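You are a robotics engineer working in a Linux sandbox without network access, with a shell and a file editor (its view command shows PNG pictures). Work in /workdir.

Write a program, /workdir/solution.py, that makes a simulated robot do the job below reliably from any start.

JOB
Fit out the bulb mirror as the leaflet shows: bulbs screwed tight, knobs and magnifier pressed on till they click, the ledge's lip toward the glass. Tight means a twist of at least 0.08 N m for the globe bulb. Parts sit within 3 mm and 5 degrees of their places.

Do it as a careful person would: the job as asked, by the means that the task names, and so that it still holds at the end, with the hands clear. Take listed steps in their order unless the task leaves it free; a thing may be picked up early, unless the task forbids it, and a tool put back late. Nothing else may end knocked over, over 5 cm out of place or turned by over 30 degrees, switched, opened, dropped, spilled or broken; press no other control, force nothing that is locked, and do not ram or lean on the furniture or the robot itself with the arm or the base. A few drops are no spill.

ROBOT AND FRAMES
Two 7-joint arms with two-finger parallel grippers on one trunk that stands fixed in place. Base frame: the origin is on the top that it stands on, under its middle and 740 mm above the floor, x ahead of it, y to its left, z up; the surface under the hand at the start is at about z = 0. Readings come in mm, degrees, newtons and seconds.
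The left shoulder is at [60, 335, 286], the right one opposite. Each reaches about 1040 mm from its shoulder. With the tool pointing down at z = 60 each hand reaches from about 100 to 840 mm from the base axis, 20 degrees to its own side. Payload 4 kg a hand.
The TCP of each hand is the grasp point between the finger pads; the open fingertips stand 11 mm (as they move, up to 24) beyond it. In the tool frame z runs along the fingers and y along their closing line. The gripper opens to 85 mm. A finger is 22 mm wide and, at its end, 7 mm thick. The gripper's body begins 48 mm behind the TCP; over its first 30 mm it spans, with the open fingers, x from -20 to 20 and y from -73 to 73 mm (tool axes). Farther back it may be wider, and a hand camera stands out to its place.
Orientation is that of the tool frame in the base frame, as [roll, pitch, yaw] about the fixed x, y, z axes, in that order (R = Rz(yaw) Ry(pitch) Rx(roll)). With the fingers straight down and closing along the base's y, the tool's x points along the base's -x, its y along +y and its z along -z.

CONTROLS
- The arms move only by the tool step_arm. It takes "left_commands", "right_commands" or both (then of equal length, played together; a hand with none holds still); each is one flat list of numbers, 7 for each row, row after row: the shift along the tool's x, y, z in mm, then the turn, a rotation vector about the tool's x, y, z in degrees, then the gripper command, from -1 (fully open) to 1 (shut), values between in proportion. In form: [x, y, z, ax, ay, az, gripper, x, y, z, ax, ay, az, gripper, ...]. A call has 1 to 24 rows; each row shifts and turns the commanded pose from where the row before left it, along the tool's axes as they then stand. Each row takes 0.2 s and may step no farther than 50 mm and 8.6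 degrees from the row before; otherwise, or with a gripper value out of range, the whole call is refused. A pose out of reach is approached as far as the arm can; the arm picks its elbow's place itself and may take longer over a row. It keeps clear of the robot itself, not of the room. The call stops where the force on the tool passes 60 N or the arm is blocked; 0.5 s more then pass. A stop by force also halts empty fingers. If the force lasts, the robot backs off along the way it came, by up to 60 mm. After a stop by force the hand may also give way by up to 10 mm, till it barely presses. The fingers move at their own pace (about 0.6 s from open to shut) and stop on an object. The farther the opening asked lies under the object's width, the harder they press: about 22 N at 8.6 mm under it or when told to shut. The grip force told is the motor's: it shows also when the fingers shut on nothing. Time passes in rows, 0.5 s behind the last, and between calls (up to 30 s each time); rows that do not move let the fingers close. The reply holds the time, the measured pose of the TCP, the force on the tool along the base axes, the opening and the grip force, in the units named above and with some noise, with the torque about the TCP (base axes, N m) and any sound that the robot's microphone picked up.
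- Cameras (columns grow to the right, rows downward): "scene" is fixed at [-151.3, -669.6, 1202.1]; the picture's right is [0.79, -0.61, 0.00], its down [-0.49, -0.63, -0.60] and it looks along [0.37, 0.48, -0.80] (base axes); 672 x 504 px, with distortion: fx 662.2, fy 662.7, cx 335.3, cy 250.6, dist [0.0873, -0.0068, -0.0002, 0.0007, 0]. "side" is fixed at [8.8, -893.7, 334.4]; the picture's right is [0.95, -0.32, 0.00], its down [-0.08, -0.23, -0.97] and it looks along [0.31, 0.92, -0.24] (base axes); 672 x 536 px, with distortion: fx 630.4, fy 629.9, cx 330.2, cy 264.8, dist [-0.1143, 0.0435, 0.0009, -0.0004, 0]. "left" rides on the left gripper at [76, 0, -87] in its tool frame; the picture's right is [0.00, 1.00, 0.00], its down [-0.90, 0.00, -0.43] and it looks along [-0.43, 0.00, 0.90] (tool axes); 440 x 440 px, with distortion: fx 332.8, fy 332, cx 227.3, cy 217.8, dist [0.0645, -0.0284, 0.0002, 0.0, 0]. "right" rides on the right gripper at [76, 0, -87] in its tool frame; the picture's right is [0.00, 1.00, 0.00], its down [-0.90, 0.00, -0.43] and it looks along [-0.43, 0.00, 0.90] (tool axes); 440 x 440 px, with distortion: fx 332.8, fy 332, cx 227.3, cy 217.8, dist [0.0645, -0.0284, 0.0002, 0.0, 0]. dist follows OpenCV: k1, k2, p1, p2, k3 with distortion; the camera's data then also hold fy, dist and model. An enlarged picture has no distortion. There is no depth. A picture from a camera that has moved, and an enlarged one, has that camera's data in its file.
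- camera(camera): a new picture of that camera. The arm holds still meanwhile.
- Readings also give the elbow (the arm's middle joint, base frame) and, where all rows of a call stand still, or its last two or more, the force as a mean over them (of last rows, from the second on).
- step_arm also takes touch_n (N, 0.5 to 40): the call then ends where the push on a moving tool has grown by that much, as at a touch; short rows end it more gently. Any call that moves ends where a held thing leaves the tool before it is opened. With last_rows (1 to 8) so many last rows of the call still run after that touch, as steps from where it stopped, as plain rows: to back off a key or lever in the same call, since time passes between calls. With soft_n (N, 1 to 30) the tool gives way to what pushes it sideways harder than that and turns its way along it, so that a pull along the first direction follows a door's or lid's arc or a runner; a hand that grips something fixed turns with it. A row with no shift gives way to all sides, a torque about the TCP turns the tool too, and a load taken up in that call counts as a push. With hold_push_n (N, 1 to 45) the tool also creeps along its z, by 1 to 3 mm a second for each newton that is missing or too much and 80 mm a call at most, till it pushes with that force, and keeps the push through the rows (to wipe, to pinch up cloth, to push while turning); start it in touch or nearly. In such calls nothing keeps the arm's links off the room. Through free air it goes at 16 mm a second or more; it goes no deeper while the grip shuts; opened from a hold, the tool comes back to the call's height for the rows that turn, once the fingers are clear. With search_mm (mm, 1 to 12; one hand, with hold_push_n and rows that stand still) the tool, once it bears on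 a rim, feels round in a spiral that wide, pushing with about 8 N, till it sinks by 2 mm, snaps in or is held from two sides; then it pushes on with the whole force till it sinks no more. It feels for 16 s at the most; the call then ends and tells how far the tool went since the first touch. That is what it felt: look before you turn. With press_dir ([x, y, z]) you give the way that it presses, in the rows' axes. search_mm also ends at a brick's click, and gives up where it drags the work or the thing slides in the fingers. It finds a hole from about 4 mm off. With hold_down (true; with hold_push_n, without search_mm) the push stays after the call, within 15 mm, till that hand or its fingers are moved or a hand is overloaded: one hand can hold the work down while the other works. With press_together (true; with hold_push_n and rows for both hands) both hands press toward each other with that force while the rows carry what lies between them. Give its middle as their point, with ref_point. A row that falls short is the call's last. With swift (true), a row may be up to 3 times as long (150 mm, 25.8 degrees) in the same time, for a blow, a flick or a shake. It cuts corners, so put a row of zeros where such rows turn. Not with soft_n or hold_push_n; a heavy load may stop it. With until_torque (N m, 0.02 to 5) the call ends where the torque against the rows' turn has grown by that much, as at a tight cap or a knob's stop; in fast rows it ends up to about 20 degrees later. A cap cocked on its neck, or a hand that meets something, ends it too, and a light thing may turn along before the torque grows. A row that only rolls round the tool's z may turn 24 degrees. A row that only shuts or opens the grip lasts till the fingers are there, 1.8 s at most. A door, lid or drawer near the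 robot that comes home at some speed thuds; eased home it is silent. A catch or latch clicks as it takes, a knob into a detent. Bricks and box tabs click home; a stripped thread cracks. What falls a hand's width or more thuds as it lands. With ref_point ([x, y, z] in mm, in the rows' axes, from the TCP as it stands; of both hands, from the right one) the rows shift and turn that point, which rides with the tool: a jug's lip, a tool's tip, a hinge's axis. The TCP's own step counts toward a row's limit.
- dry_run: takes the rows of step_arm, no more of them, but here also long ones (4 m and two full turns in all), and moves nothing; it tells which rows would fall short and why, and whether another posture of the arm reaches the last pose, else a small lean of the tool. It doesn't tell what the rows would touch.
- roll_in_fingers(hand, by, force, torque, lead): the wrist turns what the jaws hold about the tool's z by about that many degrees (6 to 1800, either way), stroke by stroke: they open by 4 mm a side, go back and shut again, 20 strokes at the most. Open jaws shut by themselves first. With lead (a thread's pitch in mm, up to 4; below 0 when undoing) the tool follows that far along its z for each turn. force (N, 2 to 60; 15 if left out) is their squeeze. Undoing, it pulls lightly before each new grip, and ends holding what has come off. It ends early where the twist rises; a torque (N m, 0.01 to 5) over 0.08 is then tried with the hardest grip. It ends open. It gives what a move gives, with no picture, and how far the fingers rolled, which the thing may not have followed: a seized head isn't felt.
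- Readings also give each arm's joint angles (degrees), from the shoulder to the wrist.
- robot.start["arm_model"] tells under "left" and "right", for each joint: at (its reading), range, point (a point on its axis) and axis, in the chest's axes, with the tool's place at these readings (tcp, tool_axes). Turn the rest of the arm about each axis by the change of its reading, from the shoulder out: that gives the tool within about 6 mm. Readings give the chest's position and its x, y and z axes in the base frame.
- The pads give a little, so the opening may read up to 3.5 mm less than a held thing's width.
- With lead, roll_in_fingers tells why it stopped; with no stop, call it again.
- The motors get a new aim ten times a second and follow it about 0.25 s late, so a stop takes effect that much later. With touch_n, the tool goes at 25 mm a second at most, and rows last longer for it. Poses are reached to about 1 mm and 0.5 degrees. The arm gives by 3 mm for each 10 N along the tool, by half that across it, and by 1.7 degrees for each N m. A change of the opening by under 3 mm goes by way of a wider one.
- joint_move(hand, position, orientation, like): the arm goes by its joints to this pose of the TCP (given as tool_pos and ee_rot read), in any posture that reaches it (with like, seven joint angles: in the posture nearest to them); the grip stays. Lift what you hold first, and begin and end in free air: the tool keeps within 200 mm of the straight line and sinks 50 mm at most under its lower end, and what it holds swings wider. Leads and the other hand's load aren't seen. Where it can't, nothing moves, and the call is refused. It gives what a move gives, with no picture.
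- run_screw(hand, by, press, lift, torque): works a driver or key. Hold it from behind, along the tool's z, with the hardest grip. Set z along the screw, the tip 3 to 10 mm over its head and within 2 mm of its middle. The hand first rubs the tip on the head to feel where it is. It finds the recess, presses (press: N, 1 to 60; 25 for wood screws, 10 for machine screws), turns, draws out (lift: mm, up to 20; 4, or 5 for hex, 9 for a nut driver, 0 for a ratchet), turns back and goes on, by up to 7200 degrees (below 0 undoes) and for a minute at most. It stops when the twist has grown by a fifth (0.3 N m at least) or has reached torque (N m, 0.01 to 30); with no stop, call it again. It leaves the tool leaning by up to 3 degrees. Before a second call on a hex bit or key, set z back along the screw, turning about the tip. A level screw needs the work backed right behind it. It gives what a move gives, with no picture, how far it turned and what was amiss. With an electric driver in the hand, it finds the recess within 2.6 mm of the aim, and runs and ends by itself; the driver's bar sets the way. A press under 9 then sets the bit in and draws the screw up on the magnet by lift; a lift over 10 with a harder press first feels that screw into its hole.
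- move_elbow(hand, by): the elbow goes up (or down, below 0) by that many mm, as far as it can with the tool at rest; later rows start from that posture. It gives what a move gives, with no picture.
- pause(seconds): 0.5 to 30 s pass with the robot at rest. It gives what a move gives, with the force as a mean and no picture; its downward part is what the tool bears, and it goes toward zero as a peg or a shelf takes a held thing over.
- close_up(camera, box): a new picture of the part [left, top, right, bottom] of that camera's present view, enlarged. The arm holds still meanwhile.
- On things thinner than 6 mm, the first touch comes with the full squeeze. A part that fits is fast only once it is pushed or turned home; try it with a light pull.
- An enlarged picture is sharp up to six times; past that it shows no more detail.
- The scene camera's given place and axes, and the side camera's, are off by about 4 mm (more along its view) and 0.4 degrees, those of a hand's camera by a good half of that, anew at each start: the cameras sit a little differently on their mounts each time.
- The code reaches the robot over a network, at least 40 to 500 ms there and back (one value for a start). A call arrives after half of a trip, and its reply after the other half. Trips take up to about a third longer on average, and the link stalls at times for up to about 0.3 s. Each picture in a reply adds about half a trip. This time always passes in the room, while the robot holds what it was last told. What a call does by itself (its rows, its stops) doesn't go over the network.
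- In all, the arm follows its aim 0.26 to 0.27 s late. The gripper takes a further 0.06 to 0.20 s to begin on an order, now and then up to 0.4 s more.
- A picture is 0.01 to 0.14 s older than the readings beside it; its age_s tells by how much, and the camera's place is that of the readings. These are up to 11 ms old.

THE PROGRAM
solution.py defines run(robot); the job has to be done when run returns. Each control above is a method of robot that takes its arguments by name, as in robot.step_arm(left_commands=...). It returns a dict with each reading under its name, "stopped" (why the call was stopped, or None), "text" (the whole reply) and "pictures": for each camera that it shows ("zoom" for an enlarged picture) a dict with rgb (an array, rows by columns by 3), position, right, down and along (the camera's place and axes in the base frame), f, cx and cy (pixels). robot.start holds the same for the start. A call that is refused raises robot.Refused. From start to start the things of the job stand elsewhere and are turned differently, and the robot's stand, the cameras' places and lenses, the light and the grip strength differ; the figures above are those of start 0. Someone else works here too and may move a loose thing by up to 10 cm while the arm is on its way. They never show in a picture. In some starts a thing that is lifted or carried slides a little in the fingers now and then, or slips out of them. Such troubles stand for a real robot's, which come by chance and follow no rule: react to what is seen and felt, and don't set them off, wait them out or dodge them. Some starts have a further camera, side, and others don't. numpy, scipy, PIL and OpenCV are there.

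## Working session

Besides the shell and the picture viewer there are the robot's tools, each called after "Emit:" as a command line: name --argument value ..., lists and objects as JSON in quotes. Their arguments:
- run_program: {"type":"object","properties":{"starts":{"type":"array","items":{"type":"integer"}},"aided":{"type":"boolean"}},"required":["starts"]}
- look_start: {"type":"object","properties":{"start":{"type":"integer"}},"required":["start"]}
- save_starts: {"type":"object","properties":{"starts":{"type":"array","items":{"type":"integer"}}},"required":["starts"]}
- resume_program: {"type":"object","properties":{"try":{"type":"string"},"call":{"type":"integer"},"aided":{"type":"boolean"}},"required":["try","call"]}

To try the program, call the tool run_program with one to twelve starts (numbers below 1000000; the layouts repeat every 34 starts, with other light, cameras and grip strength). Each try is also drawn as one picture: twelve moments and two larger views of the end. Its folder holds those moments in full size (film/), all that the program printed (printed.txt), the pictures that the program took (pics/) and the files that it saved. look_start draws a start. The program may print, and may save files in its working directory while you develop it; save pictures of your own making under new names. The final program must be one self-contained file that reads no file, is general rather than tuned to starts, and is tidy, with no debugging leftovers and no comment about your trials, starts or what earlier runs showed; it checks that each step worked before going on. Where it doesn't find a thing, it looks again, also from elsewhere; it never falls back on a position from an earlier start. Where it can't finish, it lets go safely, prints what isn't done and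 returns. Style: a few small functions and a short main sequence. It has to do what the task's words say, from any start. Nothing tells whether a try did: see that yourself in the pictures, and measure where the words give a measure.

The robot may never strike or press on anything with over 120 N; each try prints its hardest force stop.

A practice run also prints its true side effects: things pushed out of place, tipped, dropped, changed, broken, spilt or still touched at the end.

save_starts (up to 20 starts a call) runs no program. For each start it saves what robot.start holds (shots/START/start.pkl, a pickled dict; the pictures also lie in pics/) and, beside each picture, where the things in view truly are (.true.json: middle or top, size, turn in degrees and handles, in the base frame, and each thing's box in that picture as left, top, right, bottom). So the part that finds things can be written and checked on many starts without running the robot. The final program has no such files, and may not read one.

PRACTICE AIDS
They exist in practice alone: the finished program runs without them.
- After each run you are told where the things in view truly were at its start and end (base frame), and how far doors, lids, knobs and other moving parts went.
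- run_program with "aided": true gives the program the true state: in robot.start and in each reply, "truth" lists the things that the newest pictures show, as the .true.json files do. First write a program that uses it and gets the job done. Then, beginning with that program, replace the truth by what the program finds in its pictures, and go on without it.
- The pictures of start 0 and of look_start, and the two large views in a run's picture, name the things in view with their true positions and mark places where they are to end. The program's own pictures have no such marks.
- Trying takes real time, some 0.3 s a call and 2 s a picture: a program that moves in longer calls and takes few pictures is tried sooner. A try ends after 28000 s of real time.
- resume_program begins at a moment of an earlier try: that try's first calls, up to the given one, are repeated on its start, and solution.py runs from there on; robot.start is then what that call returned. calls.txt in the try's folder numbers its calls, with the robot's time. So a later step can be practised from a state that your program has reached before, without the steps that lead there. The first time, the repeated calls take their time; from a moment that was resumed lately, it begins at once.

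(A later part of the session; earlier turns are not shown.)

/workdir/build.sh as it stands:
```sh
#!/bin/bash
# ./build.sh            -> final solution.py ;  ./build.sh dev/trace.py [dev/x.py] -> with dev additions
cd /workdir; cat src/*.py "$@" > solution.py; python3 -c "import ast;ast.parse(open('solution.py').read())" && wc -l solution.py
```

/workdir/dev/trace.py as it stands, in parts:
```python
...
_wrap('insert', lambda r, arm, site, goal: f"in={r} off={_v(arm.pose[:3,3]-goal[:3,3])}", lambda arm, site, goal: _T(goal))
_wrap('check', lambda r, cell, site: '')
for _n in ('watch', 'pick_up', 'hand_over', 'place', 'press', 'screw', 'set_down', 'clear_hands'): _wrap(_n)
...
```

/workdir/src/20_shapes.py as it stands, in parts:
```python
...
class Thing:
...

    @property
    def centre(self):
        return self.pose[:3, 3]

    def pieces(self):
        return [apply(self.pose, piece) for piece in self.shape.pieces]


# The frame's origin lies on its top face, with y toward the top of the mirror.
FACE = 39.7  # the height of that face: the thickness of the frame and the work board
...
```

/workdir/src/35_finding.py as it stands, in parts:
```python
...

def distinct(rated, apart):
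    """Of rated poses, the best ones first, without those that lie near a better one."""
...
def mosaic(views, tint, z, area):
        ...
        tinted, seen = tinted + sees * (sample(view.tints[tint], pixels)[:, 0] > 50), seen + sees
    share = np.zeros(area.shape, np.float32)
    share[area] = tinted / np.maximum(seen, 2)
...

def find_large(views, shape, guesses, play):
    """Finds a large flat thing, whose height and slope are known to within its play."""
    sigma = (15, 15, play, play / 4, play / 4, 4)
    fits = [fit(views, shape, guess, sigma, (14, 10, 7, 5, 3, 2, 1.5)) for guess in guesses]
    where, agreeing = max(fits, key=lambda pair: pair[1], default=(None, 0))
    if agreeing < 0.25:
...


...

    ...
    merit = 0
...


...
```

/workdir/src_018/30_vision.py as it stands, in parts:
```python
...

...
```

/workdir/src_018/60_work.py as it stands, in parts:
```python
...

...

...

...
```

```bash
cd /workdir
python3 - <<'E'
import sys; sys.path.insert(0,'tools')
from ed import sub,func
func('src/35_finding.py','distinct','''
def distinct(rated, apart, axes=2):
    """Of rated poses, the best ones first, without those that lie near a better one along the first axes."""
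    kept = []
    for _, where in sorted(rated, key=lambda pair: -pair[0]):
        if all(norm(where[:axes, 3] - other[:axes, 3]) > apart for other in kept):
            kept.append(where)
    return kept
''')
func('src/35_finding.py','find_large','''
def find_large(views, shape, guesses, play):
    """Finds a large flat thing, whose height and slope are known to within its play."""
    for spans in (14, 10, 7, 5, 3, 2), (5, 3, 2, 1.5, 1):
        fits = [fit(views, shape, guess, (15, 15, play, play / 4, play / 4, 4), spans) for guess in guesses]
        where, agreeing = max(fits, key=lambda pair: pair[1], default=(None, 0))
        if agreeing < 0.25:
            raise Trouble(f"the {shape.name} is not to be seen")
        guesses = [where, where @ shift(x=7)]
    return Thing(shape, where)
''')
func('src/35_finding.py','stem_axes','''
def stem_axes(views, centre):
    """Likely axes of a lying or leaning bulb with its globe there: the stem's flanks lie on edges, its neck is pale."""
    axes = directions(3000)
    axes = axes[(abs(axes[:, 2]) < 0.76) & (centre[2] - 48 * axes[:, 2] > 2)]
    heights = np.arange(-18, -49, -3)
    radii = np.interp(-heights, [-z for _, z in STEM], [r for r, _ in STEM])[:, None]
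    merit = 0
    for view in views:
        ray = unit(centre - view.camera[:3, 3])
        middle, aside = heights[:, None] * axes[:, None], radii * unit(np.cross(axes, ray))[:, None]
        flanks = np.maximum(lineness(view, centre + middle + np.array([aside, -aside]), axes[:, None], 1.2), -0.1)
        edged = flanks.min(axis=0) + 0.2 * flanks.max(axis=0) - 0.1
        pale = np.minimum(view.brightness(centre + middle) / view.brightness(centre + 14 * directions(30)).mean(), 1)
        shown = (norm(np.cross(middle + aside, ray)) > GLOBE + 2) & view.sees(view.pixels(centre + middle)[0])
        merit = merit + (shown * np.where(heights > STEM[1][1], edged + pale - 0.7, edged / 2)).sum(axis=1)
    best = distinct([(merit[k], shift(*axes[k])) for k in np.argsort(-merit)[:300]], 0.2, axes=3)
    return [where[:3, 3] for where in best[:8]]
''')
sub('src/30_vision.py','''    def grain(self):''','''    def brightness(self, points):
        return sample(self.tints["any"], self.pixels(points)[0], 0).sum(axis=-1) + 1

    def grain(self):''')
sub('src/35_finding.py','''        pixels = view.pixels(apply(face, lathe((1.5, 0), (8, 0), sides=8)))[0]
        if facing > 0.25 and view.sees(pixels).all():
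            middle, around = sample(view.tints["any"], pixels).sum(axis=1).reshape(2, 8) + 1
''','''        rings = apply(face, lathe((1.5, 0), (8, 0), sides=8))
        if facing > 0.25 and view.sees(view.pixels(rings)[0]).all():
            middle, around = view.brightness(rings).reshape(2, 8)
''')
# work
sub('src/60_work.py','''    def parts(self, without=None):
        seated = [Thing(site.shape, self.seat(site)) for site in self.filled if site is not without]
        return seated + [part for part in self.loose if part is not without]
''','''    def seated(self, without=None):
        return [Thing(site.shape, self.seat(site)) for site in self.filled if site is not without]

    def parts(self, without=None):
        return self.seated(without) + [part for part in self.loose if part is not without]
''')
sub('src/60_work.py','''        pieces = [piece for thing in self.fixtures + self.parts(without) for piece in thing.pieces()]
        return Relief(TRUNK.pieces + pieces + (arm.hand_pieces() + arm.load_pieces() if arm else []))
''','''        hand = arm.hand_pieces() + arm.load_pieces() if arm else []
        return Relief(TRUNK.pieces + pieces_of(self.fixtures + self.parts(without)) + hand)
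''')
sub('src/20_shapes.py','''# The frame's origin''','''def pieces_of(things):
    return [piece for thing in things for piece in thing.pieces()]


# The frame's origin''')
sub('src/60_work.py','''def find_fixtures(cell, views):
''','''def find_fixtures(cell, views):
    for view in views:
        view.hide(pieces_of(cell.seated()))
''')
sub('src/60_work.py','''    calibrate(views, cell.frame)
''','''    if not cell.filled:
        calibrate(views, cell.frame)
''')
sub('src/60_work.py','view.hide([piece for part in cell.parts() for piece in part.pieces()] + list(hidden))','view.hide(pieces_of(cell.parts()) + list(hidden))')
sub('src/60_work.py','''    if agreeing < 0.25:
        raise Trouble(f"the {arm.load''','''    if agreeing < 0.43:
        raise Trouble(f"the {arm.load''')
sub('src/60_work.py','''    if abs(arm.reading("joint angles")[2]) > 20:''','''    if arm.swing > 20:''')
func('src/60_work.py','travel','''
def travel(cell, arm, goal, *beyond):
    """Like try_travel, with the other hand put out of the way first, and the elbow raised if it has swung far aside."""
    park(cell, cell.other(arm))
    if arm.swing > 65:
        park(cell, arm)
    return try_travel(cell, arm, goal, *beyond)
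''')
sub('src/40_arms.py','''    @property
    def held(self):''','''    @property
    def swing(self):
        """How far the elbow has swung aside from upright."""
        return abs(self.reading("joint angles")[2])

    @property
    def held(self):''')
sub('src/70_skills.py','''    return height() < site.rest + 3
''','''    return -7 < height() - site.rest < 3
''')
sub('src/70_skills.py','''            arm.go(raised(arm.pose, 50), step=15)
            return
''','''            arm.go(raised(arm.pose, 50), step=15)
            return park(cell, cell.other(arm))
''')
func('src/70_skills.py','check','''
def misfit(cell, site):
    """Looks how far the part is off its seat; if it does not even stand there, the site counts as empty again."""
    seat = cell.seat(site)
    views = look_around(cell, cell.nearest(seat[:3, 3]), seat[:3, 3], 110)
    sigma = (4, 4, 6) + (0.5 if site.shape is BULB else 3,) * 3
    where, agreeing = fit(views, site.shape.sunk(1.5 - site.seat[2, 3]), seat, sigma)
    refit_frame(cell, views)
    off = difference(cell.seat(site), where)
    if agreeing < 0.4 or norm(off[:2]) > 4 or not -5 < off[2] < site.rest + 3.5:
        cell.filled.remove(site)
        raise Trouble(f"{site.name} is not in its place")
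    return off
''')
func('src/70_skills.py','fit_out','''
def fit_out(cell, site):
    """Does one step of the leaflet, or what is left of it."""
    if site in cell.filled:
        misfit(cell, site)
    for _ in range(3):
        if site not in cell.filled:
            cell.link.clicked = False
            bring(cell, site)
    if site not in cell.filled:
        raise Trouble(f"there is no good grip on the {site.shape.name}")
    if site.shape is BULB:
        screw(cell, site)
    elif site.shape is not LEDGE and not cell.link.clicked:
        press(cell, site)
    off = misfit(cell, site)
    if norm(off[:3]) > 3 or norm(off[3:5]) > 5:
        cell.link.clicked = False
        raise Trouble(f"{site.name} does not sit right")
''')
sub('dev/trace.py',"_wrap('check', lambda r, cell, site: '')","_wrap('misfit', lambda r, cell, site: _v(r))")
sub('tools/ov.sh','^< check\\|^> check','^> misfit')
E
grep -h "^< insert" runs/01[78]*/log.txt | sed 's/.*in=\(\w*\) off=\[.*,\(.*\)\]/\1 \2/' | awk '{printf "%s %d\n",$1,$2}' | sort | uniq -c | sort -k3 -n | tr '\n' ';'
(timeout 500 python3 dev/t16.py '01[678]*' bulb > /tmp/a.txt & timeout 500 python3 dev/t22.py 2 '018_start1[1-4]*' > /tmp/b.txt; wait); sed 's/np.float32//g; s/[()]//g' /tmp/b.txt | cut -c1-200; wc -l /tmp/a.txt; awk '{for(i=1;i<=NF;i++) if($i=="true" && $(i+1)>25) print}' /tmp/a.txt | cut -c1-150
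```

```text
      1 True -14;      2 True -2;      8 True -1;     58 True 0;      8 True 1;      1 True 2;      2 True 6;     10 True 7;     61 True 8;     41 True 9;      3 True 10;      2 False 16;018_start114 0 leaflet err [-0.  -1.8] yaw 0.1 [0.63, 0.42, 0.5, 0.4, 0.64, 0.8] board [363. -45.] [0.86, 0.34, 0.28, 0.86, 0.86, 0.86] frame [-0.4 -0.4 -0.3] [0.24, 0.87, 0.87, 0.87] 26 s
018_start117 0 leaflet err [1.7 0.2] yaw -0.1 [0.58, 0.52, 0.47, 0.8, 0.8, 0.8] board [361. -40.] [0.76, 0.3, 0.26, 0.29, 0.75, 0.76] frame [ 1.1  0.2 -0.3] [0.28, 0.86, 0.86, 0.85] 26 s
018_start117 1 leaflet err [1.5 0.1] yaw -0.1 [0.59, 0.53, 0.54, 0.26, 0.69, 0.81] board [361. -40.] [0.76, 0.26, 0.32, 0.28, 0.76, 0.76] frame [ 1.1  0.1 -0.3] [0.25, 0.74, 0.75, 0.74] 26 s
018_start118 0 leaflet err [1.8 1.4] yaw 0.0 [0.66, 0.53, 0.53, 0.45, 0.66, 0.76] board [364. -45.] [0.85, 0.27, 0.13, 0.85, 0.85, 0.85] frame [ 0.5 -0.1 -0.3] [0.21, 0.88, 0.88, 0.88] 22 s
018_start118 1 leaflet err [ 1.9 -1.9] yaw 0.0 [0.62, 0.5, 0.54, 0.44, 0.63, 0.75] board [365. -46.] [0.84, 0.27, 0.84, 0.13, 0.84, 0.84] frame [ 1.1 -0.2 -0.3] [0.24, 0.66, 0.66, 0.41] 23 s
018_start119 0 leaflet err [0.5 0.4] yaw -0.2 [0.63, 0.49, 0.52, 0.29, 0.64, 0.78] board [363. -94.] [0.88, 0.26, 0.29, 0.3, 0.88, 0.88] frame [-0.4  0.9 -0.3] [0.24, 0.86, 0.86, 0.86] 25 s
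018_start119 1 leaflet err [0.5 0. ] yaw -0.2 [0.62, 0.51, 0.52, 0.34, 0.62, 0.8] board [363. -94.] [0.87, 0.32, 0.27, 0.27, 0.87, 0.87] frame [-0.3  0.7 -0.3] [0.22, 0.75, 0.75, 0.75] 26 s
018_start120 0 leaflet err [-0.4 -2.8] yaw -0.4 [0.64, 0.45, 0.51, 0.43, 0.61, 0.86] board [362. -45.] [0.91, 0.91, 0.27, 0.31, 0.91, 0.92] frame [-0.8  0.1 -0.4] [0.26, 0.87, 0.87, 0.87] 27 s
018_start120 1 leaflet err [-0.5 -2.8] yaw -0.4 [0.66, 0.57, 0.53, 0.42, 0.65, 0.87] board [362. -45.] [0.92, 0.92, 0.28, 0.31, 0.92, 0.92] frame [-0.9  0.2 -0.3] [0.22, 0.8, 0.8, 0.8] 25 s
018_start121 0 leaflet err [-0.6 -1.8] yaw 0.1 [0.53, 0.41, 0.48, 0.35, 0.53, 0.81] board [363. -46.] [0.87, 0.31, 0.3, 0.25, 0.87, 0.87] frame [-0.5 -0.2 -0.3] [0.25, 0.89, 0.88, 0.88] 22 s
018_start124 0 leaflet err [1.  1.1] yaw 0.4 [0.55, 0.44, 0.45, 0.5, 0.58, 0.8] board [314.   5.] [0.89, 0.35, 0.44, 0.28, 0.89, 0.89] frame [ 0.3  0.4 -0.3] [0.88, 0.23, 0.88, 0.88] 22 s
018_start125 0 leaflet err [ 1.5 -2.8] yaw 0.2 [0.66, 0.43, 0.5, 0.72, 0.73, 0.7] board [364. -45.] [0.88, 0.28, 0.88, 0.31, 0.88, 0.88] frame [ 0.1 -0.6 -0.4] [0.27, 0.89, 0.89, 0.89] 22 s
018_start127 0 leaflet err [1.  2.3] yaw -0.1 [0.61, 0.4, 0.47, 0.42, 0.59, 0.68] board [364. 106.] [0.84, 0.33, 0.5, 0.83, 0.83, 0.83] frame [ 0.4  0.8 -0.4] [0.26, 0.87, 0.88, 0.88] 21 s
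018_start127 1 leaflet err [1.1 2.1] yaw -0.1 [0.62, 0.44, 0.51, 0.41, 0.62, 0.67] board [364. 106.] [0.85, 0.5, 0.1, 0.33, 0.85, 0.85] frame [ 0.5  0.9 -0.3] [0.14, 0.74, 0.74, 0.73] 21 s
018_start149 0 leaflet err [-0.2  0.8] yaw -0.0 [0.7, 0.47, 0.57, 0.36, 0.71, 0.84] board [363.   4.] [0.89, 0.29, 0.26, 0.23, 0.89, 0.89] frame [-0.3 -0.6 -0.3] [0.26, 0.87, 0.87, 0.86] 21 s
018_start149 1 leaflet err [0.3 0.3] yaw -0.1 [0.64, 0.46, 0.58, 0.37, 0.67, 0.82] board [363.   4.] [0.9, 0.9, 0.31, 0.27, 0.9, 0.9] frame [-0.7 -1.2 -2.8] [0.25, 0.45, 0.47, 0.37] 24 s
143 /tmp/a.txt
016_start69 bulb [335. 446.  58.]t1 z [ 0.01 -0.01  1.  ] y [-0.01  1.    0.01] err [ 0.5 -0.2  0.6] true 0 -148.0 ag 0.76 1.6 s | was [334.7,445.7,57
016_start71 bulb [409. 382.  58.]t1 z [0.02 0.01 1.  ] y [-0.    1.   -0.01] err [0.7 0.6 0.5] true 0 48.0 ag 0.79 1.3 s | was [409.0,381.7,57.5]z[0.0
016_start74 bulb [453. 304.  57.]t1 z [-0.02  0.    1.  ] y [-0.02  1.   -0.  ] err [-0.8  0.4  0.4] true 0 -93.0 ag 0.83 1.5 s | was [453.0,304.5,57.
016_start76 bulb [369. 302.  58.]t1 z [0.01 0.   1.  ] y [ 0.  1. -0.] err [-0.3 -0.4  0.7] true 0 -98.0 ag 0.78 1.4 s | was [369.0,301.7,57.7]z[0.01,
016_start78 bulb [417. 488.  58.]t1 z [ 0.01 -0.02  1.  ] y [-0.01  1.    0.02] err [-1.  -0.4  0.8] true 0 -36.0 ag 0.78 1.5 s | was [417.2,488.3,57.
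016_start81 bulb [433. 423.  57.]t1 z [ 0.01 -0.01  1.  ] y [-0.02  1.    0.01] err [-1.3  0.4  0.4] true 0 -77.0 ag 0.82 1.5 s | was [432.9,423.2,57.
016_start82 bulb [473. 283.  59.]t1 z [-0.   -0.02  1.  ] y [-0.01  1.    0.02] err [-0.  -0.1  2.1] true 0 -172.0 ag 0.81 2.1 s | was [473.0,282.7,59
016_start89 bulb [516. 298.  58.]t1 z [-0.02 -0.01  1.  ] y [-0.    1.    0.01] err [-0.2  0.8  0.7] true 0 125.0 ag 0.82 1.4 s | was [515.6,297.7,57.
016_start92 bulb [485. 371.  58.]t1 z [-0.    0.01  1.  ] y [ 0.    1.   -0.01] err [0.1 1.2 0.5] true 0 166.0 ag 0.82 2.2 s | was [485.1,371.4,57.5]z
016_start94 bulb [349. 183.  59.]t1 z [0.01 0.   1.  ] y [ 0.02  1.   -0.  ] err [-1.  -0.1  1.8] true 0 -111.0 ag 0.81 1.6 s | was [349.1,183.0,58.8]
016_start97 bulb [309. 344.  58.]t1 z [ 0.01 -0.02  1.  ] y [-0.    1.    0.02] err [-0.5  1.1  0.6] true 0 -37.0 ag 0.79 1.9 s | was [308.7,343.9,57.
017_start102 bulb [349. 360.  59.]t1 z [ 0.02 -0.01  1.  ] y [-0.01  1.    0.01] err [ 0.1 -1.2  1.9] true 0 -129.0 ag 0.79 1.6 s | was [349.3,359.6,5
017_start102 bulb [364. 139.  59.]t1 z [ 0.01 -0.    1.  ] y [-0.  1.  0.] err [-0.2 -1.3  1.7] true 0 34.0 ag 0.81 1.4 s | was [363.9,138.6,58.7]z[0.
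017_start102 bulb [281. 346.  59.]t1 z [ 0.02 -0.01  1.  ] y [0.   1.   0.01] err [ 0.3 -1.1  2. ] true 0 -169.0 ag 0.81 1.3 s | was [280.5,345.8,59.0
017_start102 bulb [479. 379.  59.]t1 z [0.01 0.02 1.  ] y [ 0.01  1.   -0.02] err [ 0.5 -1.8  2. ] true 0 -36.0 ag 0.81 1.9 s | was [478.6,378.5,59.0]
017_start102 bulb [495. 197.  59.]t1 z [-0.    0.02  1.  ] y [-0.01  1.   -0.02] err [ 0.3 -1.5  1.9] true 0 -168.0 ag 0.82 1.2 s | was [495.2,196.8,5
017_start102 bulb [240. 124.  58.]t0 z [-0.   -0.01  1.  ] y [-0.    1.    0.01] err [ 0.8 -1.1  1.5] true 0 -134.0 ag 0.84 2.2 s | was [239.8,123.8,5
017_start102 bulb [464. 144.  28.]t72 z [-0.49 -0.82  0.3 ] y [-0.34  0.5   0.8 ] err [ 0.3 -1.2  0.7] true 73 162.0 ag 0.84 2.0 s | was [463.5,143.7,
017_start102 bulb [464. 144.  28.]t72 z [-0.49 -0.82  0.3 ] y [-0.34  0.5   0.8 ] err [ 0.3 -1.2  0.7] true 73 162.0 ag 0.84 2.0 s | was [463.5,143.7,
017_start103 bulb [334. 447.  58.]t1 z [ 0.01 -0.01  1.  ] y [-0.01  1.    0.01] err [-0.2  1.1  0.7] true 0 -148.0 ag 0.78 1.3 s | was [334.0,446.9,5
017_start103 bulb [454. 433.  58.]t1 z [-0.01  0.    1.  ] y [ 0.01  1.   -0.  ] err [0.2 1.  0.5] true 0 -23.0 ag 0.81 2.8 s | was [454.1,433.1,57.5]
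017_start103 bulb [154. 370.  57.]t1 z [0.01 0.01 1.  ] y [-0.    1.   -0.01] err [0.3 0.3 0.3] true 0 -150.0 ag 0.82 1.5 s | was [154.4,370.4,57.3]z[
017_start103 bulb [134. 266.  52.]t1 z [0.01 0.   1.  ] y [-0.01  1.   -0.  ] err [-0.   0.6  0.7] true 0 -28.0 ag 0.72 1.4 s | was [134.2,265.7,51.7]
017_start103 bulb [399. 459.  27.]t73 z [0.94 0.18 0.3 ] y [-0.13  0.98 -0.17] err [-0.1  0.4 -0.2] true 73 -121.0 ag 0.78 1.9 s | was [398.9,459.2,26
017_start103 bulb [399. 459.  27.]t73 z [0.94 0.18 0.3 ] y [-0.13  0.98 -0.17] err [-0.1  0.4 -0.2] true 73 -121.0 ag 0.78 1.9 s | was [398.9,459.2,26
017_start103 bulb [265. 236.  39.]t54 z [ 0.02 -0.81  0.58] y [-0.03  0.58  0.81] err [ 0.3  0.7 -0.4] true 56 171.0 ag 0.82 3.5 s | was [264.6,235.7,
017_start103 bulb [265. 236.  39.]t54 z [ 0.02 -0.81  0.58] y [-0.03  0.58  0.81] err [ 0.3  0.7 -0.4] true 56 171.0 ag 0.82 3.5 s | was [264.6,235.7,
017_start103 bulb [147.  26.  26.]t59 z [ 0.86 -0.05  0.51] y [0.02 1.   0.07] err [ 1.   1.6 -0.8] true 66 113.0 ag 0.82 2.6 s | was [146.7,25.7,26.4
017_start103 bulb [147.  26.  26.]t59 z [ 0.86 -0.05  0.51] y [0.02 1.   0.07] err [ 1.   1.6 -0.8] true 66 113.0 ag 0.82 2.6 s | was [146.7,25.7,26.4
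017_start107 bulb [440. 344.  59.]t1 z [-0.    0.02  1.  ] y [-0.01  1.   -0.02] err [-0.4  0.2  1.6] true 0 -138.0 ag 0.79 2.2 s | was [439.6,344.4,5
017_start107 bulb [251. 397.  59.]t1 z [0.   0.01 1.  ] y [ 0.    1.   -0.01] err [-0.4  0.2  1.6] true 0 -116.0 ag 0.78 1.6 s | was [250.6,397.3,58.6
017_start107 bulb [326. 429.  58.]t2 z [ 0.02 -0.02  1.  ] y [-0.01  1.    0.02] err [-0.8  0.5  1.3] true 0 -162.0 ag 0.73 1.6 s | was [326.5,429.2,5
017_start107 bulb [479. 256.  59.]t1 z [-0.   -0.01  1.  ] y [-0.01  1.    0.01] err [-0.3  0.9  1.7] true 0 94.0 ag 0.74 1.6 s | was [478.6,255.8,58.
017_start107 bulb [132. 266.  53.]t1 z [ 0.01 -0.01  1.  ] y [-0.01  1.    0.01] err [-0.7  0.5  1.9] true 0 -58.0 ag 0.78 2.4 s | was [131.5,266.4,52
017_start107 bulb [128. 234.  21.]t114 z [-0.91 -0.08 -0.4 ] y [-0.13  0.99  0.08] err [-0.4  0.7  1.1] true 113 74.0 ag 0.77 2.2 s | was [128.0,234.4
017_start110 bulb [368. 303.  58.]t1 z [0.01 0.   1.  ] y [-0.01  1.   -0.  ] err [-1.   0.8  0.6] true 0 -98.0 ag 0.82 1.5 s | was [368.2,302.9,57.6]
017_start110 bulb [250. 324.  57.]t1 z [ 0.01 -0.    1.  ] y [-0.  1.  0.] err [-0.9  1.2  0.4] true 0 -44.0 ag 0.82 1.4 s | was [250.3,324.2,57.4]z[0
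017_start110 bulb [217. 210.  58.]t1 z [-0.01 -0.02  1.  ] y [-0.01  1.    0.02] err [-0.7  1.2  0.9] true 0 -160.0 ag 0.8 1.6 s | was [217.2,209.9,57
017_start110 bulb [542. 156.  52.]t1 z [-0.01  0.01  1.  ] y [-0.02  1.   -0.01] err [-0.4  1.2  0.8] true 0 -36.0 ag 0.8 2.7 s | was [542.5,156.4,51.
017_start110 bulb [313. 115.  58.]t1 z [0.01 0.   1.  ] y [-0.  1. -0.] err [-0.8  1.   0.5] true 0 -103.0 ag 0.8 1.5 s | was [313.4,115.0,57.5]z[0.01
017_start110 bulb [85. 33. 21.]t72 z [0.26 0.91 0.31] y [-0.17  0.36 -0.92] err [-0.6  0.8 -0. ] true 73 -50.0 ag 0.83 1.5 s | was [84.6,33.4,21.0]z[0
017_start110 bulb [85. 33. 21.]t72 z [0.26 0.91 0.31] y [-0.17  0.36 -0.92] err [-0.6  0.8 -0. ] true 73 -50.0 ag 0.83 1.5 s | was [84.6,33.4,21.0]z[0
017_start110 bulb [85. 34. 21.]t72 z [0.25 0.92 0.31] y [-0.16  0.36 -0.92] err [-0.4  0.9  0.1] true 73 -50.0 ag 0.82 2.5 s | was [84.6,33.5,21.1]z[0
017_start110 bulb [85. 34. 21.]t72 z [0.25 0.92 0.31] y [-0.16  0.36 -0.92] err [-0.4  0.9  0.1] true 73 -50.0 ag 0.82 2.5 s | was [84.6,33.5,21.1]z[0
017_start111 bulb [368. 343.  59.]t1 z [ 0.01 -0.01  1.  ] y [-0.01  1.    0.01] err [-1.2  0.5  2.3] true 0 -45.0 ag 0.74 2.0 s | was [367.9,343.3,59
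017_start111 bulb [227. 280.  59.]t1 z [ 0.   -0.02  1.  ] y [-0.01  1.    0.02] err [-1.3  0.7  2.1] true 0 46.0 ag 0.84 1.5 s | was [226.8,280.5,59.
017_start111 bulb [504. 257.  59.]t1 z [0.   0.01 1.  ] y [-0.01  1.   -0.01] err [-1.4  0.4  2.1] true 0 -128.0 ag 0.8 1.4 s | was [503.7,256.6,59.1]
017_start111 bulb [479. 157.  59.]t1 z [0.   0.02 1.  ] y [ 0.    1.   -0.02] err [-1.2  0.3  1.8] true 0 102.0 ag 0.83 2.6 s | was [478.9,156.6,58.8]
017_start111 bulb [200. 201.  59.]t1 z [ 0.   -0.01  1.  ] y [-0.    1.    0.01] err [-1.3  0.8  1.9] true 0 -140.0 ag 0.83 1.2 s | was [199.8,200.6,5
017_start111 bulb [205. 124.  28.]t72 z [-0.4  -0.86  0.31] y [-0.26  0.43  0.86] err [-0.8  0.5  1.2] true 73 136.0 ag 0.83 2.6 s | was [204.8,123.7,
017_start111 bulb [205. 124.  28.]t72 z [-0.4  -0.86  0.31] y [-0.26  0.43  0.86] err [-0.8  0.5  1.2] true 73 136.0 ag 0.83 2.6 s | was [204.8,123.7,
017_start115 bulb [434. 422.  58.]t1 z [ 0.01 -0.02  1.  ] y [0.   1.   0.02] err [-0.3 -0.3  0.6] true 0 -77.0 ag 0.82 1.3 s | was [433.8,422.4,57.6]
017_start115 bulb [264. 426.  57.]t1 z [0.01 0.   1.  ] y [-0.01  1.   -0.  ] err [-0.3 -0.9  0.3] true 0 25.0 ag 0.82 1.0 s | was [263.9,426.2,57.3]z
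017_start115 bulb [178. 270.  51.]t1 z [0.01 0.01 1.  ] y [-0.    1.   -0.01] err [-0.1 -0.8  0.4] true 0 163.0 ag 0.73 1.0 s | was [178.1,270.3,51.4]
017_start115 bulb [425. 202.  57.]t0 z [ 0.01 -0.    1.  ] y [-0.01  1.    0.  ] err [-0.3 -0.5  0.4] true 0 78.0 ag 0.8 1.3 s | was [424.9,202.5,57.4
017_start115 bulb [531. 217.  26.]t59 z [-0.55 -0.66  0.52] y [-0.25  0.72  0.65] err [ 0.2 -1.8 -1.1] true 66 -43.0 ag 0.74 1.7 s | was [531.5,216.7,
017_start115 bulb [531. 217.  26.]t59 z [-0.55 -0.66  0.52] y [-0.25  0.72  0.65] err [ 0.2 -1.8 -1.1] true 66 -43.0 ag 0.74 1.7 s | was [531.5,216.7,
017_start115 bulb [546. 274.  21.]t124 z [ 0.8   0.24 -0.56] y [-0.44  0.86 -0.26] err [ 0.4 -0.6  0.7] true 123 -153.0 ag 0.77 2.3 s | was [546.1,274
017_start115 bulb [546. 274.  21.]t124 z [ 0.8   0.24 -0.56] y [-0.44  0.86 -0.26] err [ 0.4 -0.6  0.7] true 123 -153.0 ag 0.77 2.3 s | was [546.1,274
017_start115 bulb [532. 217.  26.]t59 z [-0.55 -0.66  0.52] y [-0.24  0.71  0.66] err [ 0.5 -1.6 -1.2] true 66 -43.0 ag 0.81 1.3 s | was [531.7,216.8,
017_start115 bulb [532. 217.  26.]t59 z [-0.55 -0.66  0.52] y [-0.24  0.71  0.66] err [ 0.5 -1.6 -1.2] true 66 -43.0 ag 0.81 1.3 s | was [531.7,216.8,
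017_start115 bulb [532. 217.  26.]t59 z [-0.55 -0.66  0.52] y [-0.25  0.72  0.65] err [ 0.5 -1.7 -1. ] true 66 -43.0 ag 0.8 2.1 s | was [531.7,216.8,2
017_start115 bulb [532. 217.  26.]t59 z [-0.55 -0.66  0.52] y [-0.25  0.72  0.65] err [ 0.5 -1.7 -1. ] true 66 -43.0 ag 0.8 2.1 s | was [531.7,216.8,2
017_start115 bulb [532. 217.  26.]t59 z [-0.55 -0.66  0.51] y [-0.26  0.72  0.65] err [ 0.4 -1.7 -1.1] true 66 -43.0 ag 0.79 1.9 s | was [531.6,216.8,
017_start115 bulb [532. 217.  26.]t59 z [-0.55 -0.66  0.51] y [-0.26  0.72  0.65] err [ 0.4 -1.7 -1.1] true 66 -43.0 ag 0.79 1.9 s | was [531.6,216.8,
017_start115 bulb [532. 217.  27.]t59 z [-0.56 -0.65  0.51] y [-0.25  0.72  0.64] err [-0.2 -2.  -0.5] true 66 -43.0 ag 0.78 2.1 s | was [531.9,216.5,
017_start115 bulb [532. 217.  27.]t59 z [-0.56 -0.65  0.51] y [-0.25  0.72  0.64] err [-0.2 -2.  -0.5] true 66 -43.0 ag 0.78 2.1 s | was [531.9,216.5,
017_start115 bulb [532. 217.  26.]t59 z [-0.55 -0.65  0.52] y [-0.25  0.72  0.65] err [ 0.  -1.9 -1.3] true 66 -43.0 ag 0.8 1.6 s | was [532.2,216.6,2
017_start115 bulb [532. 217.  26.]t59 z [-0.55 -0.65  0.52] y [-0.25  0.72  0.65] err [ 0.  -1.9 -1.3] true 66 -43.0 ag 0.8 1.6 s | was [532.2,216.6,2
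017_start115 bulb [532. 216.  26.]t59 z [-0.55 -0.66  0.51] y [-0.25  0.72  0.65] err [-0.1 -2.  -1.1] true 66 -43.0 ag 0.79 2.0 s | was [532.0,216.4,
017_start115 bulb [532. 216.  26.]t59 z [-0.55 -0.66  0.51] y [-0.25  0.72  0.65] err [-0.1 -2.  -1.1] true 66 -43.0 ag 0.79 2.0 s | was [532.0,216.4,
017_start116 bulb [472. 282.  59.]t1 z [ 0.   -0.02  1.  ] y [-0.    1.    0.02] err [-1.2  0.4  2.3] true 0 -172.0 ag 0.81 1.6 s | was [471.8,282.1,5
017_start116 bulb [320. 357.  59.]t1 z [0.01 0.   1.  ] y [-0.01  1.   -0.  ] err [-0.9 -0.5  2.3] true 0 138.0 ag 0.73 1.1 s | was [320.3,356.5,59.3]
017_start116 bulb [197. 352.  59.]t1 z [0.01 0.01 1.  ] y [-0.01  1.   -0.01] err [-1.  -0.1  2. ] true 0 78.0 ag 0.8 1.2 s | was [197.1,352.1,59.0]z[
017_start116 bulb [191. 280.  59.]t1 z [ 0.   -0.01  1.  ] y [0.01 1.   0.01] err [-1.3 -0.5  2.1] true 0 -106.0 ag 0.79 1.5 s | was [190.7,280.3,59.1
017_start116 bulb [456. 195.  60.]t1 z [-0.   -0.02  1.  ] y [-0.01  1.    0.02] err [-1.4 -0.3  2.6] true 0 150.0 ag 0.84 1.1 s | was [456.5,195.5,59
017_start116 bulb [183. 199.  59.]t1 z [-0.01 -0.01  1.  ] y [0.01 1.   0.01] err [-1.4 -0.3  2.5] true 0 86.0 ag 0.79 2.2 s | was [183.4,199.5,59.5]z
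017_start116 bulb [202. 361.  29.]t71 z [0.18 0.93 0.32] y [-0.08  0.34 -0.94] err [-1.6 -0.6  1.4] true 73 -136.0 ag 0.83 1.0 s | was [202.2,361.2,28
017_start116 bulb [202. 361.  29.]t71 z [0.18 0.93 0.32] y [-0.08  0.34 -0.94] err [-1.6 -0.6  1.4] true 73 -136.0 ag 0.83 1.0 s | was [202.2,361.2,28
017_start131 bulb [308. 343.  58.]t1 z [ 0.01 -0.01  1.  ] y [-0.01  1.    0.01] err [-0.9  0.4  1. ] true 0 -37.0 ag 0.78 1.6 s | was [308.3,343.2,58
017_start131 bulb [500. 191.  57.]t1 z [-0.    0.01  1.  ] y [-0.    1.   -0.01] err [-0.7  0.3  0.5] true 0 51.0 ag 0.79 1.5 s | was [500.3,190.6,57.
017_start131 bulb [176. 171.  52.]t1 z [-0.01 -0.02  1.  ] y [-0.01  1.    0.02] err [-0.8  0.6  1. ] true 0 -113.0 ag 0.73 3.8 s | was [176.0,171.3,5
017_start131 bulb [212. 183.  27.]t74 z [-0.78 -0.56  0.27] y [-0.35  0.76  0.55] err [-0.8 -0.2  0.7] true 73 121.0 ag 0.74 2.3 s | was [211.7,182.8,
017_start131 bulb [212. 183.  27.]t74 z [-0.78 -0.56  0.27] y [-0.35  0.76  0.55] err [-0.8 -0.2  0.7] true 73 121.0 ag 0.74 2.3 s | was [211.7,182.8,
017_start131 bulb [583. 306.  20.]t73 z [ 0.95 -0.05  0.29] y [0.03 1.   0.08] err [-1.4  1.1  0.6] true 74 -139.0 ag 0.79 1.1 s | was [582.8,306.3,20
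017_start131 bulb [583. 306.  20.]t73 z [ 0.95 -0.05  0.29] y [0.03 1.   0.08] err [-1.4  1.1  0.6] true 74 -139.0 ag 0.79 1.1 s | was [582.8,306.3,20
017_start131 bulb [137. 237.  21.]t72 z [-0.21 -0.93  0.32] y [-0.19  0.35  0.92] err [-1.   0.4 -0.1] true 73 -15.0 ag 0.79 1.2 s | was [136.7,236.6,
017_start131 bulb [137. 237.  21.]t72 z [-0.21 -0.93  0.32] y [-0.19  0.35  0.92] err [-1.   0.4 -0.1] true 73 -15.0 ag 0.79 1.2 s | was [136.7,236.6,
018_start104 bulb [512. 377.  59.]t1 z [-0.01 -0.01  1.  ] y [0.   1.   0.01] err [0.6 0.6 1.6] true 0 8.0 ag 0.84 1.0 s | was [512.4,377.4,58.6]z[-0.
018_start104 bulb [223. 362.  58.]t1 z [ 0.01 -0.01  1.  ] y [-0.02  1.    0.01] err [0.4 0.6 1.4] true 0 69.0 ag 0.85 1.5 s | was [222.6,362.4,58.4]z
018_start104 bulb [496. 451.  59.]t1 z [-0.02 -0.    1.  ] y [-0.01  1.   -0.  ] err [0.6 0.5 1.7] true 0 92.0 ag 0.82 1.5 s | was [496.2,451.5,58.7]z
018_start104 bulb [396. 248.  59.]t1 z [0.01 0.01 1.  ] y [ 0.    1.   -0.01] err [0.3 0.2 1.7] true 0 177.0 ag 0.81 1.7 s | was [396.5,248.4,58.7]z[0
018_start104 bulb [334. 462.  59.]t1 z [0.01 0.02 1.  ] y [-0.    1.   -0.02] err [ 0.3 -0.   1.7] true 0 -45.0 ag 0.78 1.0 s | was [334.5,462.2,58.6]
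018_start104 bulb [179. 246.  53.]t1 z [-0.01 -0.02  1.  ] y [-0.01  1.    0.02] err [0.7 0.7 1.6] true 0 -137.0 ag 0.78 1.5 s | was [178.5,246.4,52.6
018_start109 bulb [484. 441.  57.]t2 z [-0.03  0.01  1.  ] y [ 0.01  1.   -0.01] err [ 1.2 -0.9  0.4] true 0 -47.0 ag 0.82 2.0 s | was [483.8,441.3,57
018_start109 bulb [316. 430.  57.]t1 z [0.   0.01 1.  ] y [-0.    1.   -0.01] err [ 0.9 -1.3  0.2] true 0 48.0 ag 0.83 1.5 s | was [315.9,429.8,57.2]z
018_start109 bulb [241. 430.  58.]t1 z [-0.01  0.02  1.  ] y [ 0.01  1.   -0.02] err [ 1.5 -1.3  0.5] true 0 35.0 ag 0.82 2.1 s | was [241.4,430.0,57.
018_start109 bulb [186. 356.  51.]t0 z [0. 0. 1.] y [-0.01  1.   -0.  ] err [ 0.8 -1.3  0.5] true 0 -105.0 ag 0.8 1.6 s | was [185.9,355.7,51.5]z[0.00
018_start109 bulb [545. 319.  51.]t1 z [-0.   -0.02  1.  ] y [-0.01  1.    0.02] err [ 0.9 -0.5  0.4] true 0 -178.0 ag 0.79 3.4 s | was [544.8,319.2,5
018_start109 bulb [144. 266.  20.]t73 z [-0.96  0.01  0.29] y [ 0.01  1.   -0.  ] err [ 0.6 -0.8 -0.5] true 73 -106.0 ag 0.79 1.9 s | was [144.3,266.3
018_start109 bulb [144. 266.  20.]t73 z [-0.96  0.01  0.29] y [ 0.01  1.   -0.  ] err [ 0.6 -0.8 -0.5] true 73 -106.0 ag 0.79 1.9 s | was [144.3,266.3
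018_start109 bulb [ 418. -350.   26.]t64 z [-0.02 -0.9   0.45] y [-0.01  0.45  0.9 ] err [-0.3 -1.3 -2.1] true 74 -22.0 ag 0.78 1.0 s | was [418.3,-34
018_start114 bulb [244. 362.  57.]t1 z [ 0.02 -0.    1.  ] y [0. 1. 0.] err [-1.1 -0.3  0.3] true 0 -4.0 ag 0.82 1.3 s | was [244.2,361.6,57.3]z[0.02,
018_start114 bulb [314. 382.  58.]t1 z [0.01 0.01 1.  ] y [ 0.    1.   -0.01] err [-1.1 -0.7  0.7] true 0 168.0 ag 0.78 1.3 s | was [314.1,381.5,57.7]
018_start114 bulb [241. 269.  58.]t1 z [-0.01 -0.02  1.  ] y [-0.01  1.    0.02] err [-0.3 -0.3  0.7] true 0 44.0 ag 0.78 1.4 s | was [240.6,269.5,57.
018_start114 bulb [517. 275.  58.]t1 z [-0.01 -0.01  1.  ] y [-0.    1.    0.01] err [-0.6 -0.3  0.7] true 0 -130.0 ag 0.83 2.0 s | was [517.2,274.5,5
018_start114 bulb [178. 207.  52.]t1 z [-0.   -0.01  1.  ] y [-0.01  1.    0.01] err [-0.4 -0.6  0.8] true 0 -93.0 ag 0.75 1.5 s | was [178.5,207.2,51
018_start114 bulb [483. 371.  27.]t72 z [-0.27  0.91  0.31] y [ 0.2   0.37 -0.91] err [-1.1 -0.7  0.1] true 73 76.0 ag 0.82 1.5 s | was [482.6,370.8,2
018_start114 bulb [483. 371.  27.]t72 z [-0.27  0.91  0.31] y [ 0.2   0.37 -0.91] err [-1.1 -0.7  0.1] true 73 76.0 ag 0.82 1.5 s | was [482.6,370.8,2
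018_start114 bulb [ 275. -297.   27.]t72 z [0.49 0.81 0.32] y [-0.28  0.49 -0.83] err [-0.   0.2 -0.4] true 73 59.0 ag 0.83 2.1 s | was [274.9,-296.8,
018_start114 bulb [ 275. -297.   27.]t72 z [0.49 0.81 0.32] y [-0.28  0.49 -0.83] err [-0.   0.2 -0.4] true 73 59.0 ag 0.83 2.1 s | was [274.9,-296.8,
018_start117 bulb [386. 379.  58.]t0 z [0.01 0.   1.  ] y [-0.  1. -0.] err [ 0.2 -0.8  0.8] true 0 -103.0 ag 0.78 1.3 s | was [386.3,379.3,57.8]z[0.0
018_start117 bulb [202. 289.  58.]t1 z [-0.   -0.02  1.  ] y [0.01 1.   0.02] err [ 0.6 -0.2  0.7] true 0 -124.0 ag 0.79 2.0 s | was [201.6,289.4,57.7
018_start117 bulb [530. 258.  58.]t0 z [-0.   -0.01  1.  ] y [-0.02  1.    0.01] err [0.7 0.2 0.5] true 0 64.0 ag 0.79 1.5 s | was [529.6,258.1,57.5]z
018_start117 bulb [277. 385.  58.]t1 z [ 0.02 -0.    1.  ] y [-0.01  1.    0.  ] err [0.2 0.2 0.6] true 0 137.0 ag 0.77 1.3 s | was [276.5,385.2,57.6]
018_start117 bulb [287. 288.  62.]t1 z [ 0.   -0.01  1.  ] y [-0.01  1.    0.01] err [0.7 0.4 0.7] true 0 -90.0 ag 0.7 2.5 s | was [286.8,288.2,61.7]z
018_start117 bulb [438. 211.  62.]t1 z [-0.    0.01  1.  ] y [-0.01  1.   -0.01] err [ 0.2 -0.1  0.6] true 0 -90.0 ag 0.61 1.5 s | was [438.1,211.0,61
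018_start118 bulb [424. 359.  59.]t1 z [0.02 0.01 1.  ] y [-0.01  1.   -0.01] err [ 0.6 -0.5  1.6] true 0 -41.0 ag 0.8 2.5 s | was [423.8,358.6,58.6]z
018_start118 bulb [495. 362.  59.]t1 z [-0.    0.02  1.  ] y [-0.03  1.   -0.02] err [ 0.9 -0.1  1.9] true 0 22.0 ag 0.8 1.5 s | was [494.8,362.2,58.9
018_start118 bulb [222. 347.  59.]t1 z [0.   0.01 1.  ] y [-0.    1.   -0.01] err [ 1.1 -0.6  2.1] true 0 155.0 ag 0.81 1.5 s | was [222.1,346.6,59.1]
018_start118 bulb [482. 275.  59.]t0 z [0. 0. 1.] y [-0.  1. -0.] err [ 1.1 -0.8  1.8] true 0 3.0 ag 0.75 2.8 s | was [482.2,275.3,58.8]z[0.00,0.00,1.
018_start118 bulb [198. 252.  59.]t1 z [-0.01 -0.02  1.  ] y [-0.02  1.    0.02] err [ 0.5 -0.1  1.9] true 0 -131.0 ag 0.79 1.5 s | was [198.4,251.5,5
018_start118 bulb [532. 213.  59.]t0 z [-0. -0.  1.] y [-0.  1.  0.] err [1.  0.3 2.1] true 0 -138.0 ag 0.82 2.7 s | was [531.9,213.2,59.1]z[-0.00,-0.
018_start118 bulb [449. 343.  28.]t73 z [-0.88 -0.36  0.3 ] y [-0.25  0.9   0.36] err [ 0.3 -0.1  1.7] true 73 24.0 ag 0.83 1.3 s | was [449.2,343.1,2
018_start118 bulb [449. 343.  28.]t73 z [-0.88 -0.36  0.3 ] y [-0.25  0.9   0.36] err [ 0.3 -0.1  1.7] true 73 24.0 ag 0.83 1.3 s | was [449.2,343.1,2
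018_start119 bulb [308. 295.  57.]t1 z [ 0.01 -0.02  1.  ] y [-0.01  1.    0.02] err [-0.4  0.9  0.5] true 0 -164.0 ag 0.77 1.4 s | was [307.9,294.6,5
018_start119 bulb [397. 302.  57.]t1 z [ 0.01 -0.01  1.  ] y [-0.02  1.    0.01] err [-0.6  1.2  0.3] true 0 16.0 ag 0.79 1.5 s | was [396.5,302.0,57.
018_start119 bulb [545. 204.  51.]t1 z [-0.    0.02  1.  ] y [ 0.01  1.   -0.02] err [-0.2  0.6  0.3] true 0 -106.0 ag 0.73 1.5 s | was [544.7,203.9,5
018_start119 bulb [238. 219.  57.]t1 z [ 0.   -0.02  1.  ] y [0.   1.   0.02] err [-0.6  1.2  0.1] true 0 -63.0 ag 0.8 1.9 s | was [238.5,218.9,57.1]z
018_start119 bulb [182.  72.  52.]t2 z [-0.   -0.03  1.  ] y [-0.    1.    0.03] err [-0.4  1.1  0.6] true 0 92.0 ag 0.66 2.6 s | was [181.6,71.7,51.6
018_start119 bulb [172.   1.  20.]t73 z [-0.2   0.94  0.29] y [ 0.16  0.32 -0.93] err [-0.7  0.4  0.3] true 74 -172.0 ag 0.78 1.9 s | was [172.1,1.3,1
018_start119 bulb [172.   1.  20.]t73 z [-0.2   0.94  0.29] y [ 0.16  0.32 -0.93] err [-0.7  0.4  0.3] true 74 -172.0 ag 0.78 1.9 s | was [172.1,1.3,1
018_start120 bulb [364. 354.  58.]t1 z [ 0.01 -0.02  1.  ] y [-0.01  1.    0.02] err [-1.2  0.4  0.7] true 0 38.0 ag 0.8 1.4 s | was [363.9,354.1,57.7
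018_start120 bulb [271. 346.  57.]t1 z [0.02 0.   1.  ] y [-0.01  1.   -0.  ] err [-1.1 -0.1  0.4] true 0 -97.0 ag 0.8 2.1 s | was [271.2,345.9,57.4]z
018_start120 bulb [484. 342.  57.]t1 z [-0.01  0.02  1.  ] y [-0.03  1.   -0.02] err [-0.9 -0.   0.4] true 0 156.0 ag 0.82 2.0 s | was [484.0,342.2,57
018_start120 bulb [228. 181.  57.]t1 z [ 0.   -0.02  1.  ] y [-0.    1.    0.02] err [-1.1  0.3  0.5] true 0 -23.0 ag 0.83 2.1 s | was [227.9,181.0,57
018_start120 bulb [194. 289.  57.]t1 z [-0.   -0.03  1.  ] y [-0.01  1.    0.03] err [-1.3  0.6  0.5] true 0 -169.0 ag 0.79 1.9 s | was [193.7,289.2,5
018_start120 bulb [172.  86.  52.]t2 z [-0.01 -0.03  1.  ] y [-0.01  1.    0.03] err [-1.2  0.4  0.8] true 0 130.0 ag 0.74 2.0 s | was [171.7,85.9,51.
018_start121 bulb [478. 373.  58.]t1 z [-0.    0.02  1.  ] y [-0.02  1.   -0.02] err [-0.4 -0.6  0.6] true 0 60.0 ag 0.79 1.7 s | was [477.6,372.7,57.
018_start121 bulb [349. 346.  58.]t1 z [ 0.02 -0.01  1.  ] y [-0.01  1.    0.01] err [-0.8 -0.2  0.7] true 0 47.0 ag 0.78 2.4 s | was [348.5,345.6,57.
018_start121 bulb [502. 177.  58.]t1 z [0.   0.02 1.  ] y [-0.02  1.   -0.02] err [-0.6 -0.2  0.8] true 0 -160.0 ag 0.82 2.5 s | was [502.4,177.1,57.8
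018_start121 bulb [200. 270.  58.]t1 z [0.02 0.01 1.  ] y [-0.01  1.   -0.01] err [-0.5 -0.6  0.9] true 0 -59.0 ag 0.78 1.4 s | was [199.7,269.6,57.9]
018_start121 bulb [274. 364.  26.]t73 z [-0.14  0.95  0.3 ] y [ 0.1   0.31 -0.95] err [ 0.  -0.7  0.6] true 74 55.0 ag 0.86 1.1 s | was [273.8,364.4,2
018_start121 bulb [274. 364.  26.]t73 z [-0.14  0.95  0.3 ] y [ 0.1   0.31 -0.95] err [ 0.  -0.7  0.6] true 74 55.0 ag 0.86 1.1 s | was [273.8,364.4,2
018_start121 bulb [182.  31.  52.]t2 z [ 0.   -0.03  1.  ] y [-0.    1.    0.03] err [-0.8  0.2  0.7] true 0 -61.0 ag 0.71 1.6 s | was [182.2,30.7,51.
018_start124 bulb [351. 412.  58.]t1 z [ 0.02 -0.02  1.  ] y [0.   1.   0.02] err [0.1 0.3 0.8] true 0 -57.0 ag 0.79 1.5 s | was [351.4,412.1,57.8]z[0
018_start124 bulb [458. 399.  58.]t1 z [ 0.01 -0.02  1.  ] y [-0.01  1.    0.02] err [0.3 0.4 0.7] true 0 -77.0 ag 0.82 2.2 s | was [458.4,399.1,57.7]
018_start124 bulb [467. 316.  58.]t1 z [-0.01 -0.02  1.  ] y [-0.01  1.    0.02] err [0.4 0.8 0.8] true 0 153.0 ag 0.81 2.4 s | was [467.3,315.6,57.8]
018_start124 bulb [327. 204.  58.]t1 z [0.01 0.   1.  ] y [ 0.01  1.   -0.01] err [0.5 0.  0.9] true 0 -87.0 ag 0.8 1.5 s | was [326.6,204.1,57.9]z[0.
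018_start124 bulb [188. 317.  58.]t1 z [0.01 0.01 1.  ] y [ 0.    1.   -0.01] err [ 0.6 -0.1  1. ] true 0 -13.0 ag 0.86 1.6 s | was [187.8,317.2,58.0]
018_start124 bulb [501. 264.  21.]t80 z [ 0.45 -0.88  0.17] y [0.31 0.34 0.89] err [0.2 0.1 0.1] true 81 19.0 ag 0.72 1.5 s | was [501.4,264.1,20.9]z[
018_start124 bulb [501. 264.  21.]t80 z [ 0.45 -0.88  0.17] y [0.31 0.34 0.89] err [0.2 0.1 0.1] true 81 19.0 ag 0.72 1.5 s | was [501.4,264.1,20.9]z[
018_start125 bulb [303. 343.  59.]t1 z [ 0.01 -0.01  1.  ] y [0.   1.   0.01] err [-0.  -0.5  1.9] true 0 -83.0 ag 0.78 1.4 s | was [303.1,343.3,58.9]
018_start125 bulb [503. 179.  59.]t1 z [-0.    0.01  1.  ] y [-0.01  1.   -0.01] err [-0.  -0.8  1.6] true 0 -40.0 ag 0.83 2.2 s | was [503.0,179.4,58
018_start125 bulb [438. 381.  59.]t1 z [0.02 0.   1.  ] y [-0.01  1.   -0.  ] err [-0.2 -0.8  1.8] true 0 -112.0 ag 0.81 1.6 s | was [438.0,381.3,58.8
018_start125 bulb [247. 148.  59.]t1 z [ 0.02 -0.    1.  ] y [0.01 1.   0.  ] err [-0.2 -0.7  1.6] true 0 122.0 ag 0.8 2.1 s | was [247.1,148.3,58.6]z
018_start125 bulb [495.  64.  59.]t1 z [0.   0.02 1.  ] y [-0.03  1.   -0.02] err [-0.  -1.   1.5] true 0 -45.0 ag 0.84 2.8 s | was [495.0,64.2,58.5]z
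018_start125 bulb [178. 172.  53.]t1 z [-0.01 -0.02  1.  ] y [-0.03  1.    0.02] err [ 0.2 -0.6  1.9] true 0 -69.0 ag 0.72 1.5 s | was [178.0,172.1,52
018_start127 bulb [490. 229.  58.]t1 z [-0.    0.02  1.  ] y [ 0.01  1.   -0.02] err [0.8 0.9 1. ] true 0 4.0 ag 0.8 2.3 s | was [489.8,229.2,58.0]z[-
018_start127 bulb [475. 309.  57.]t0 z [0. 0. 1.] y [-0.01  1.   -0.  ] err [0.3 0.8 0.5] true 0 -168.0 ag 0.84 1.5 s | was [475.3,308.8,57.5]z[0.00,0
018_start127 bulb [200. 380.  58.]t1 z [0.   0.01 1.  ] y [-0.01  1.   -0.01] err [1.  0.5 0.7] true 0 -13.0 ag 0.77 1.1 s | was [200.0,379.6,57.7]z[0
018_start127 bulb [451. 489.  58.]t1 z [0.01 0.01 1.  ] y [ 0.    1.   -0.01] err [0.6 0.7 0.7] true 0 174.0 ag 0.79 1.7 s | was [450.8,488.8,57.7]z[0
018_start127 bulb [369. 477.  58.]t1 z [-0.    0.01  1.  ] y [-0.01  1.   -0.01] err [0.5 0.4 0.5] true 0 169.0 ag 0.77 0.9 s | was [369.5,476.6,57.5]
018_start127 bulb [200. 466.  58.]t1 z [-0.    0.01  1.  ] y [ 0.    1.   -0.01] err [0.9 0.6 0.7] true 0 -179.0 ag 0.77 1.4 s | was [199.8,465.8,57.7
018_start149 bulb [263. 426.  58.]t1 z [0.01 0.01 1.  ] y [ 0.    1.   -0.01] err [-0.8 -1.   0.6] true 0 25.0 ag 0.83 1.5 s | was [263.3,426.2,57.6]z
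018_start149 bulb [433. 422.  58.]t1 z [0.02 0.01 1.  ] y [-0.01  1.   -0.01] err [-0.9 -1.   1. ] true 0 -77.0 ag 0.81 2.1 s | was [433.4,422.1,58.0]
018_start149 bulb [424. 202.  58.]t1 z [0.01 0.   1.  ] y [-0.01  1.   -0.  ] err [-0.9 -0.8  0.7] true 0 78.0 ag 0.8 2.3 s | was [424.3,202.2,57.7]z[
018_start149 bulb [177. 270.  52.]t1 z [0.01 0.   1.  ] y [ 0.01  1.   -0.  ] err [-1.1 -0.8  0.7] true 0 163.0 ag 0.75 1.6 s | was [177.1,270.2,51.7]
018_start149 bulb [531. 216.  26.]t58 z [-0.56 -0.65  0.52] y [-0.24  0.73  0.64] err [-0.  -2.2 -1.4] true 66 -43.0 ag 0.75 2.1 s | was [531.1,216.5,
018_start149 bulb [531. 216.  26.]t58 z [-0.56 -0.65  0.52] y [-0.24  0.73  0.64] err [-0.  -2.2 -1.4] true 66 -43.0 ag 0.75 2.1 s | was [531.1,216.5,
```

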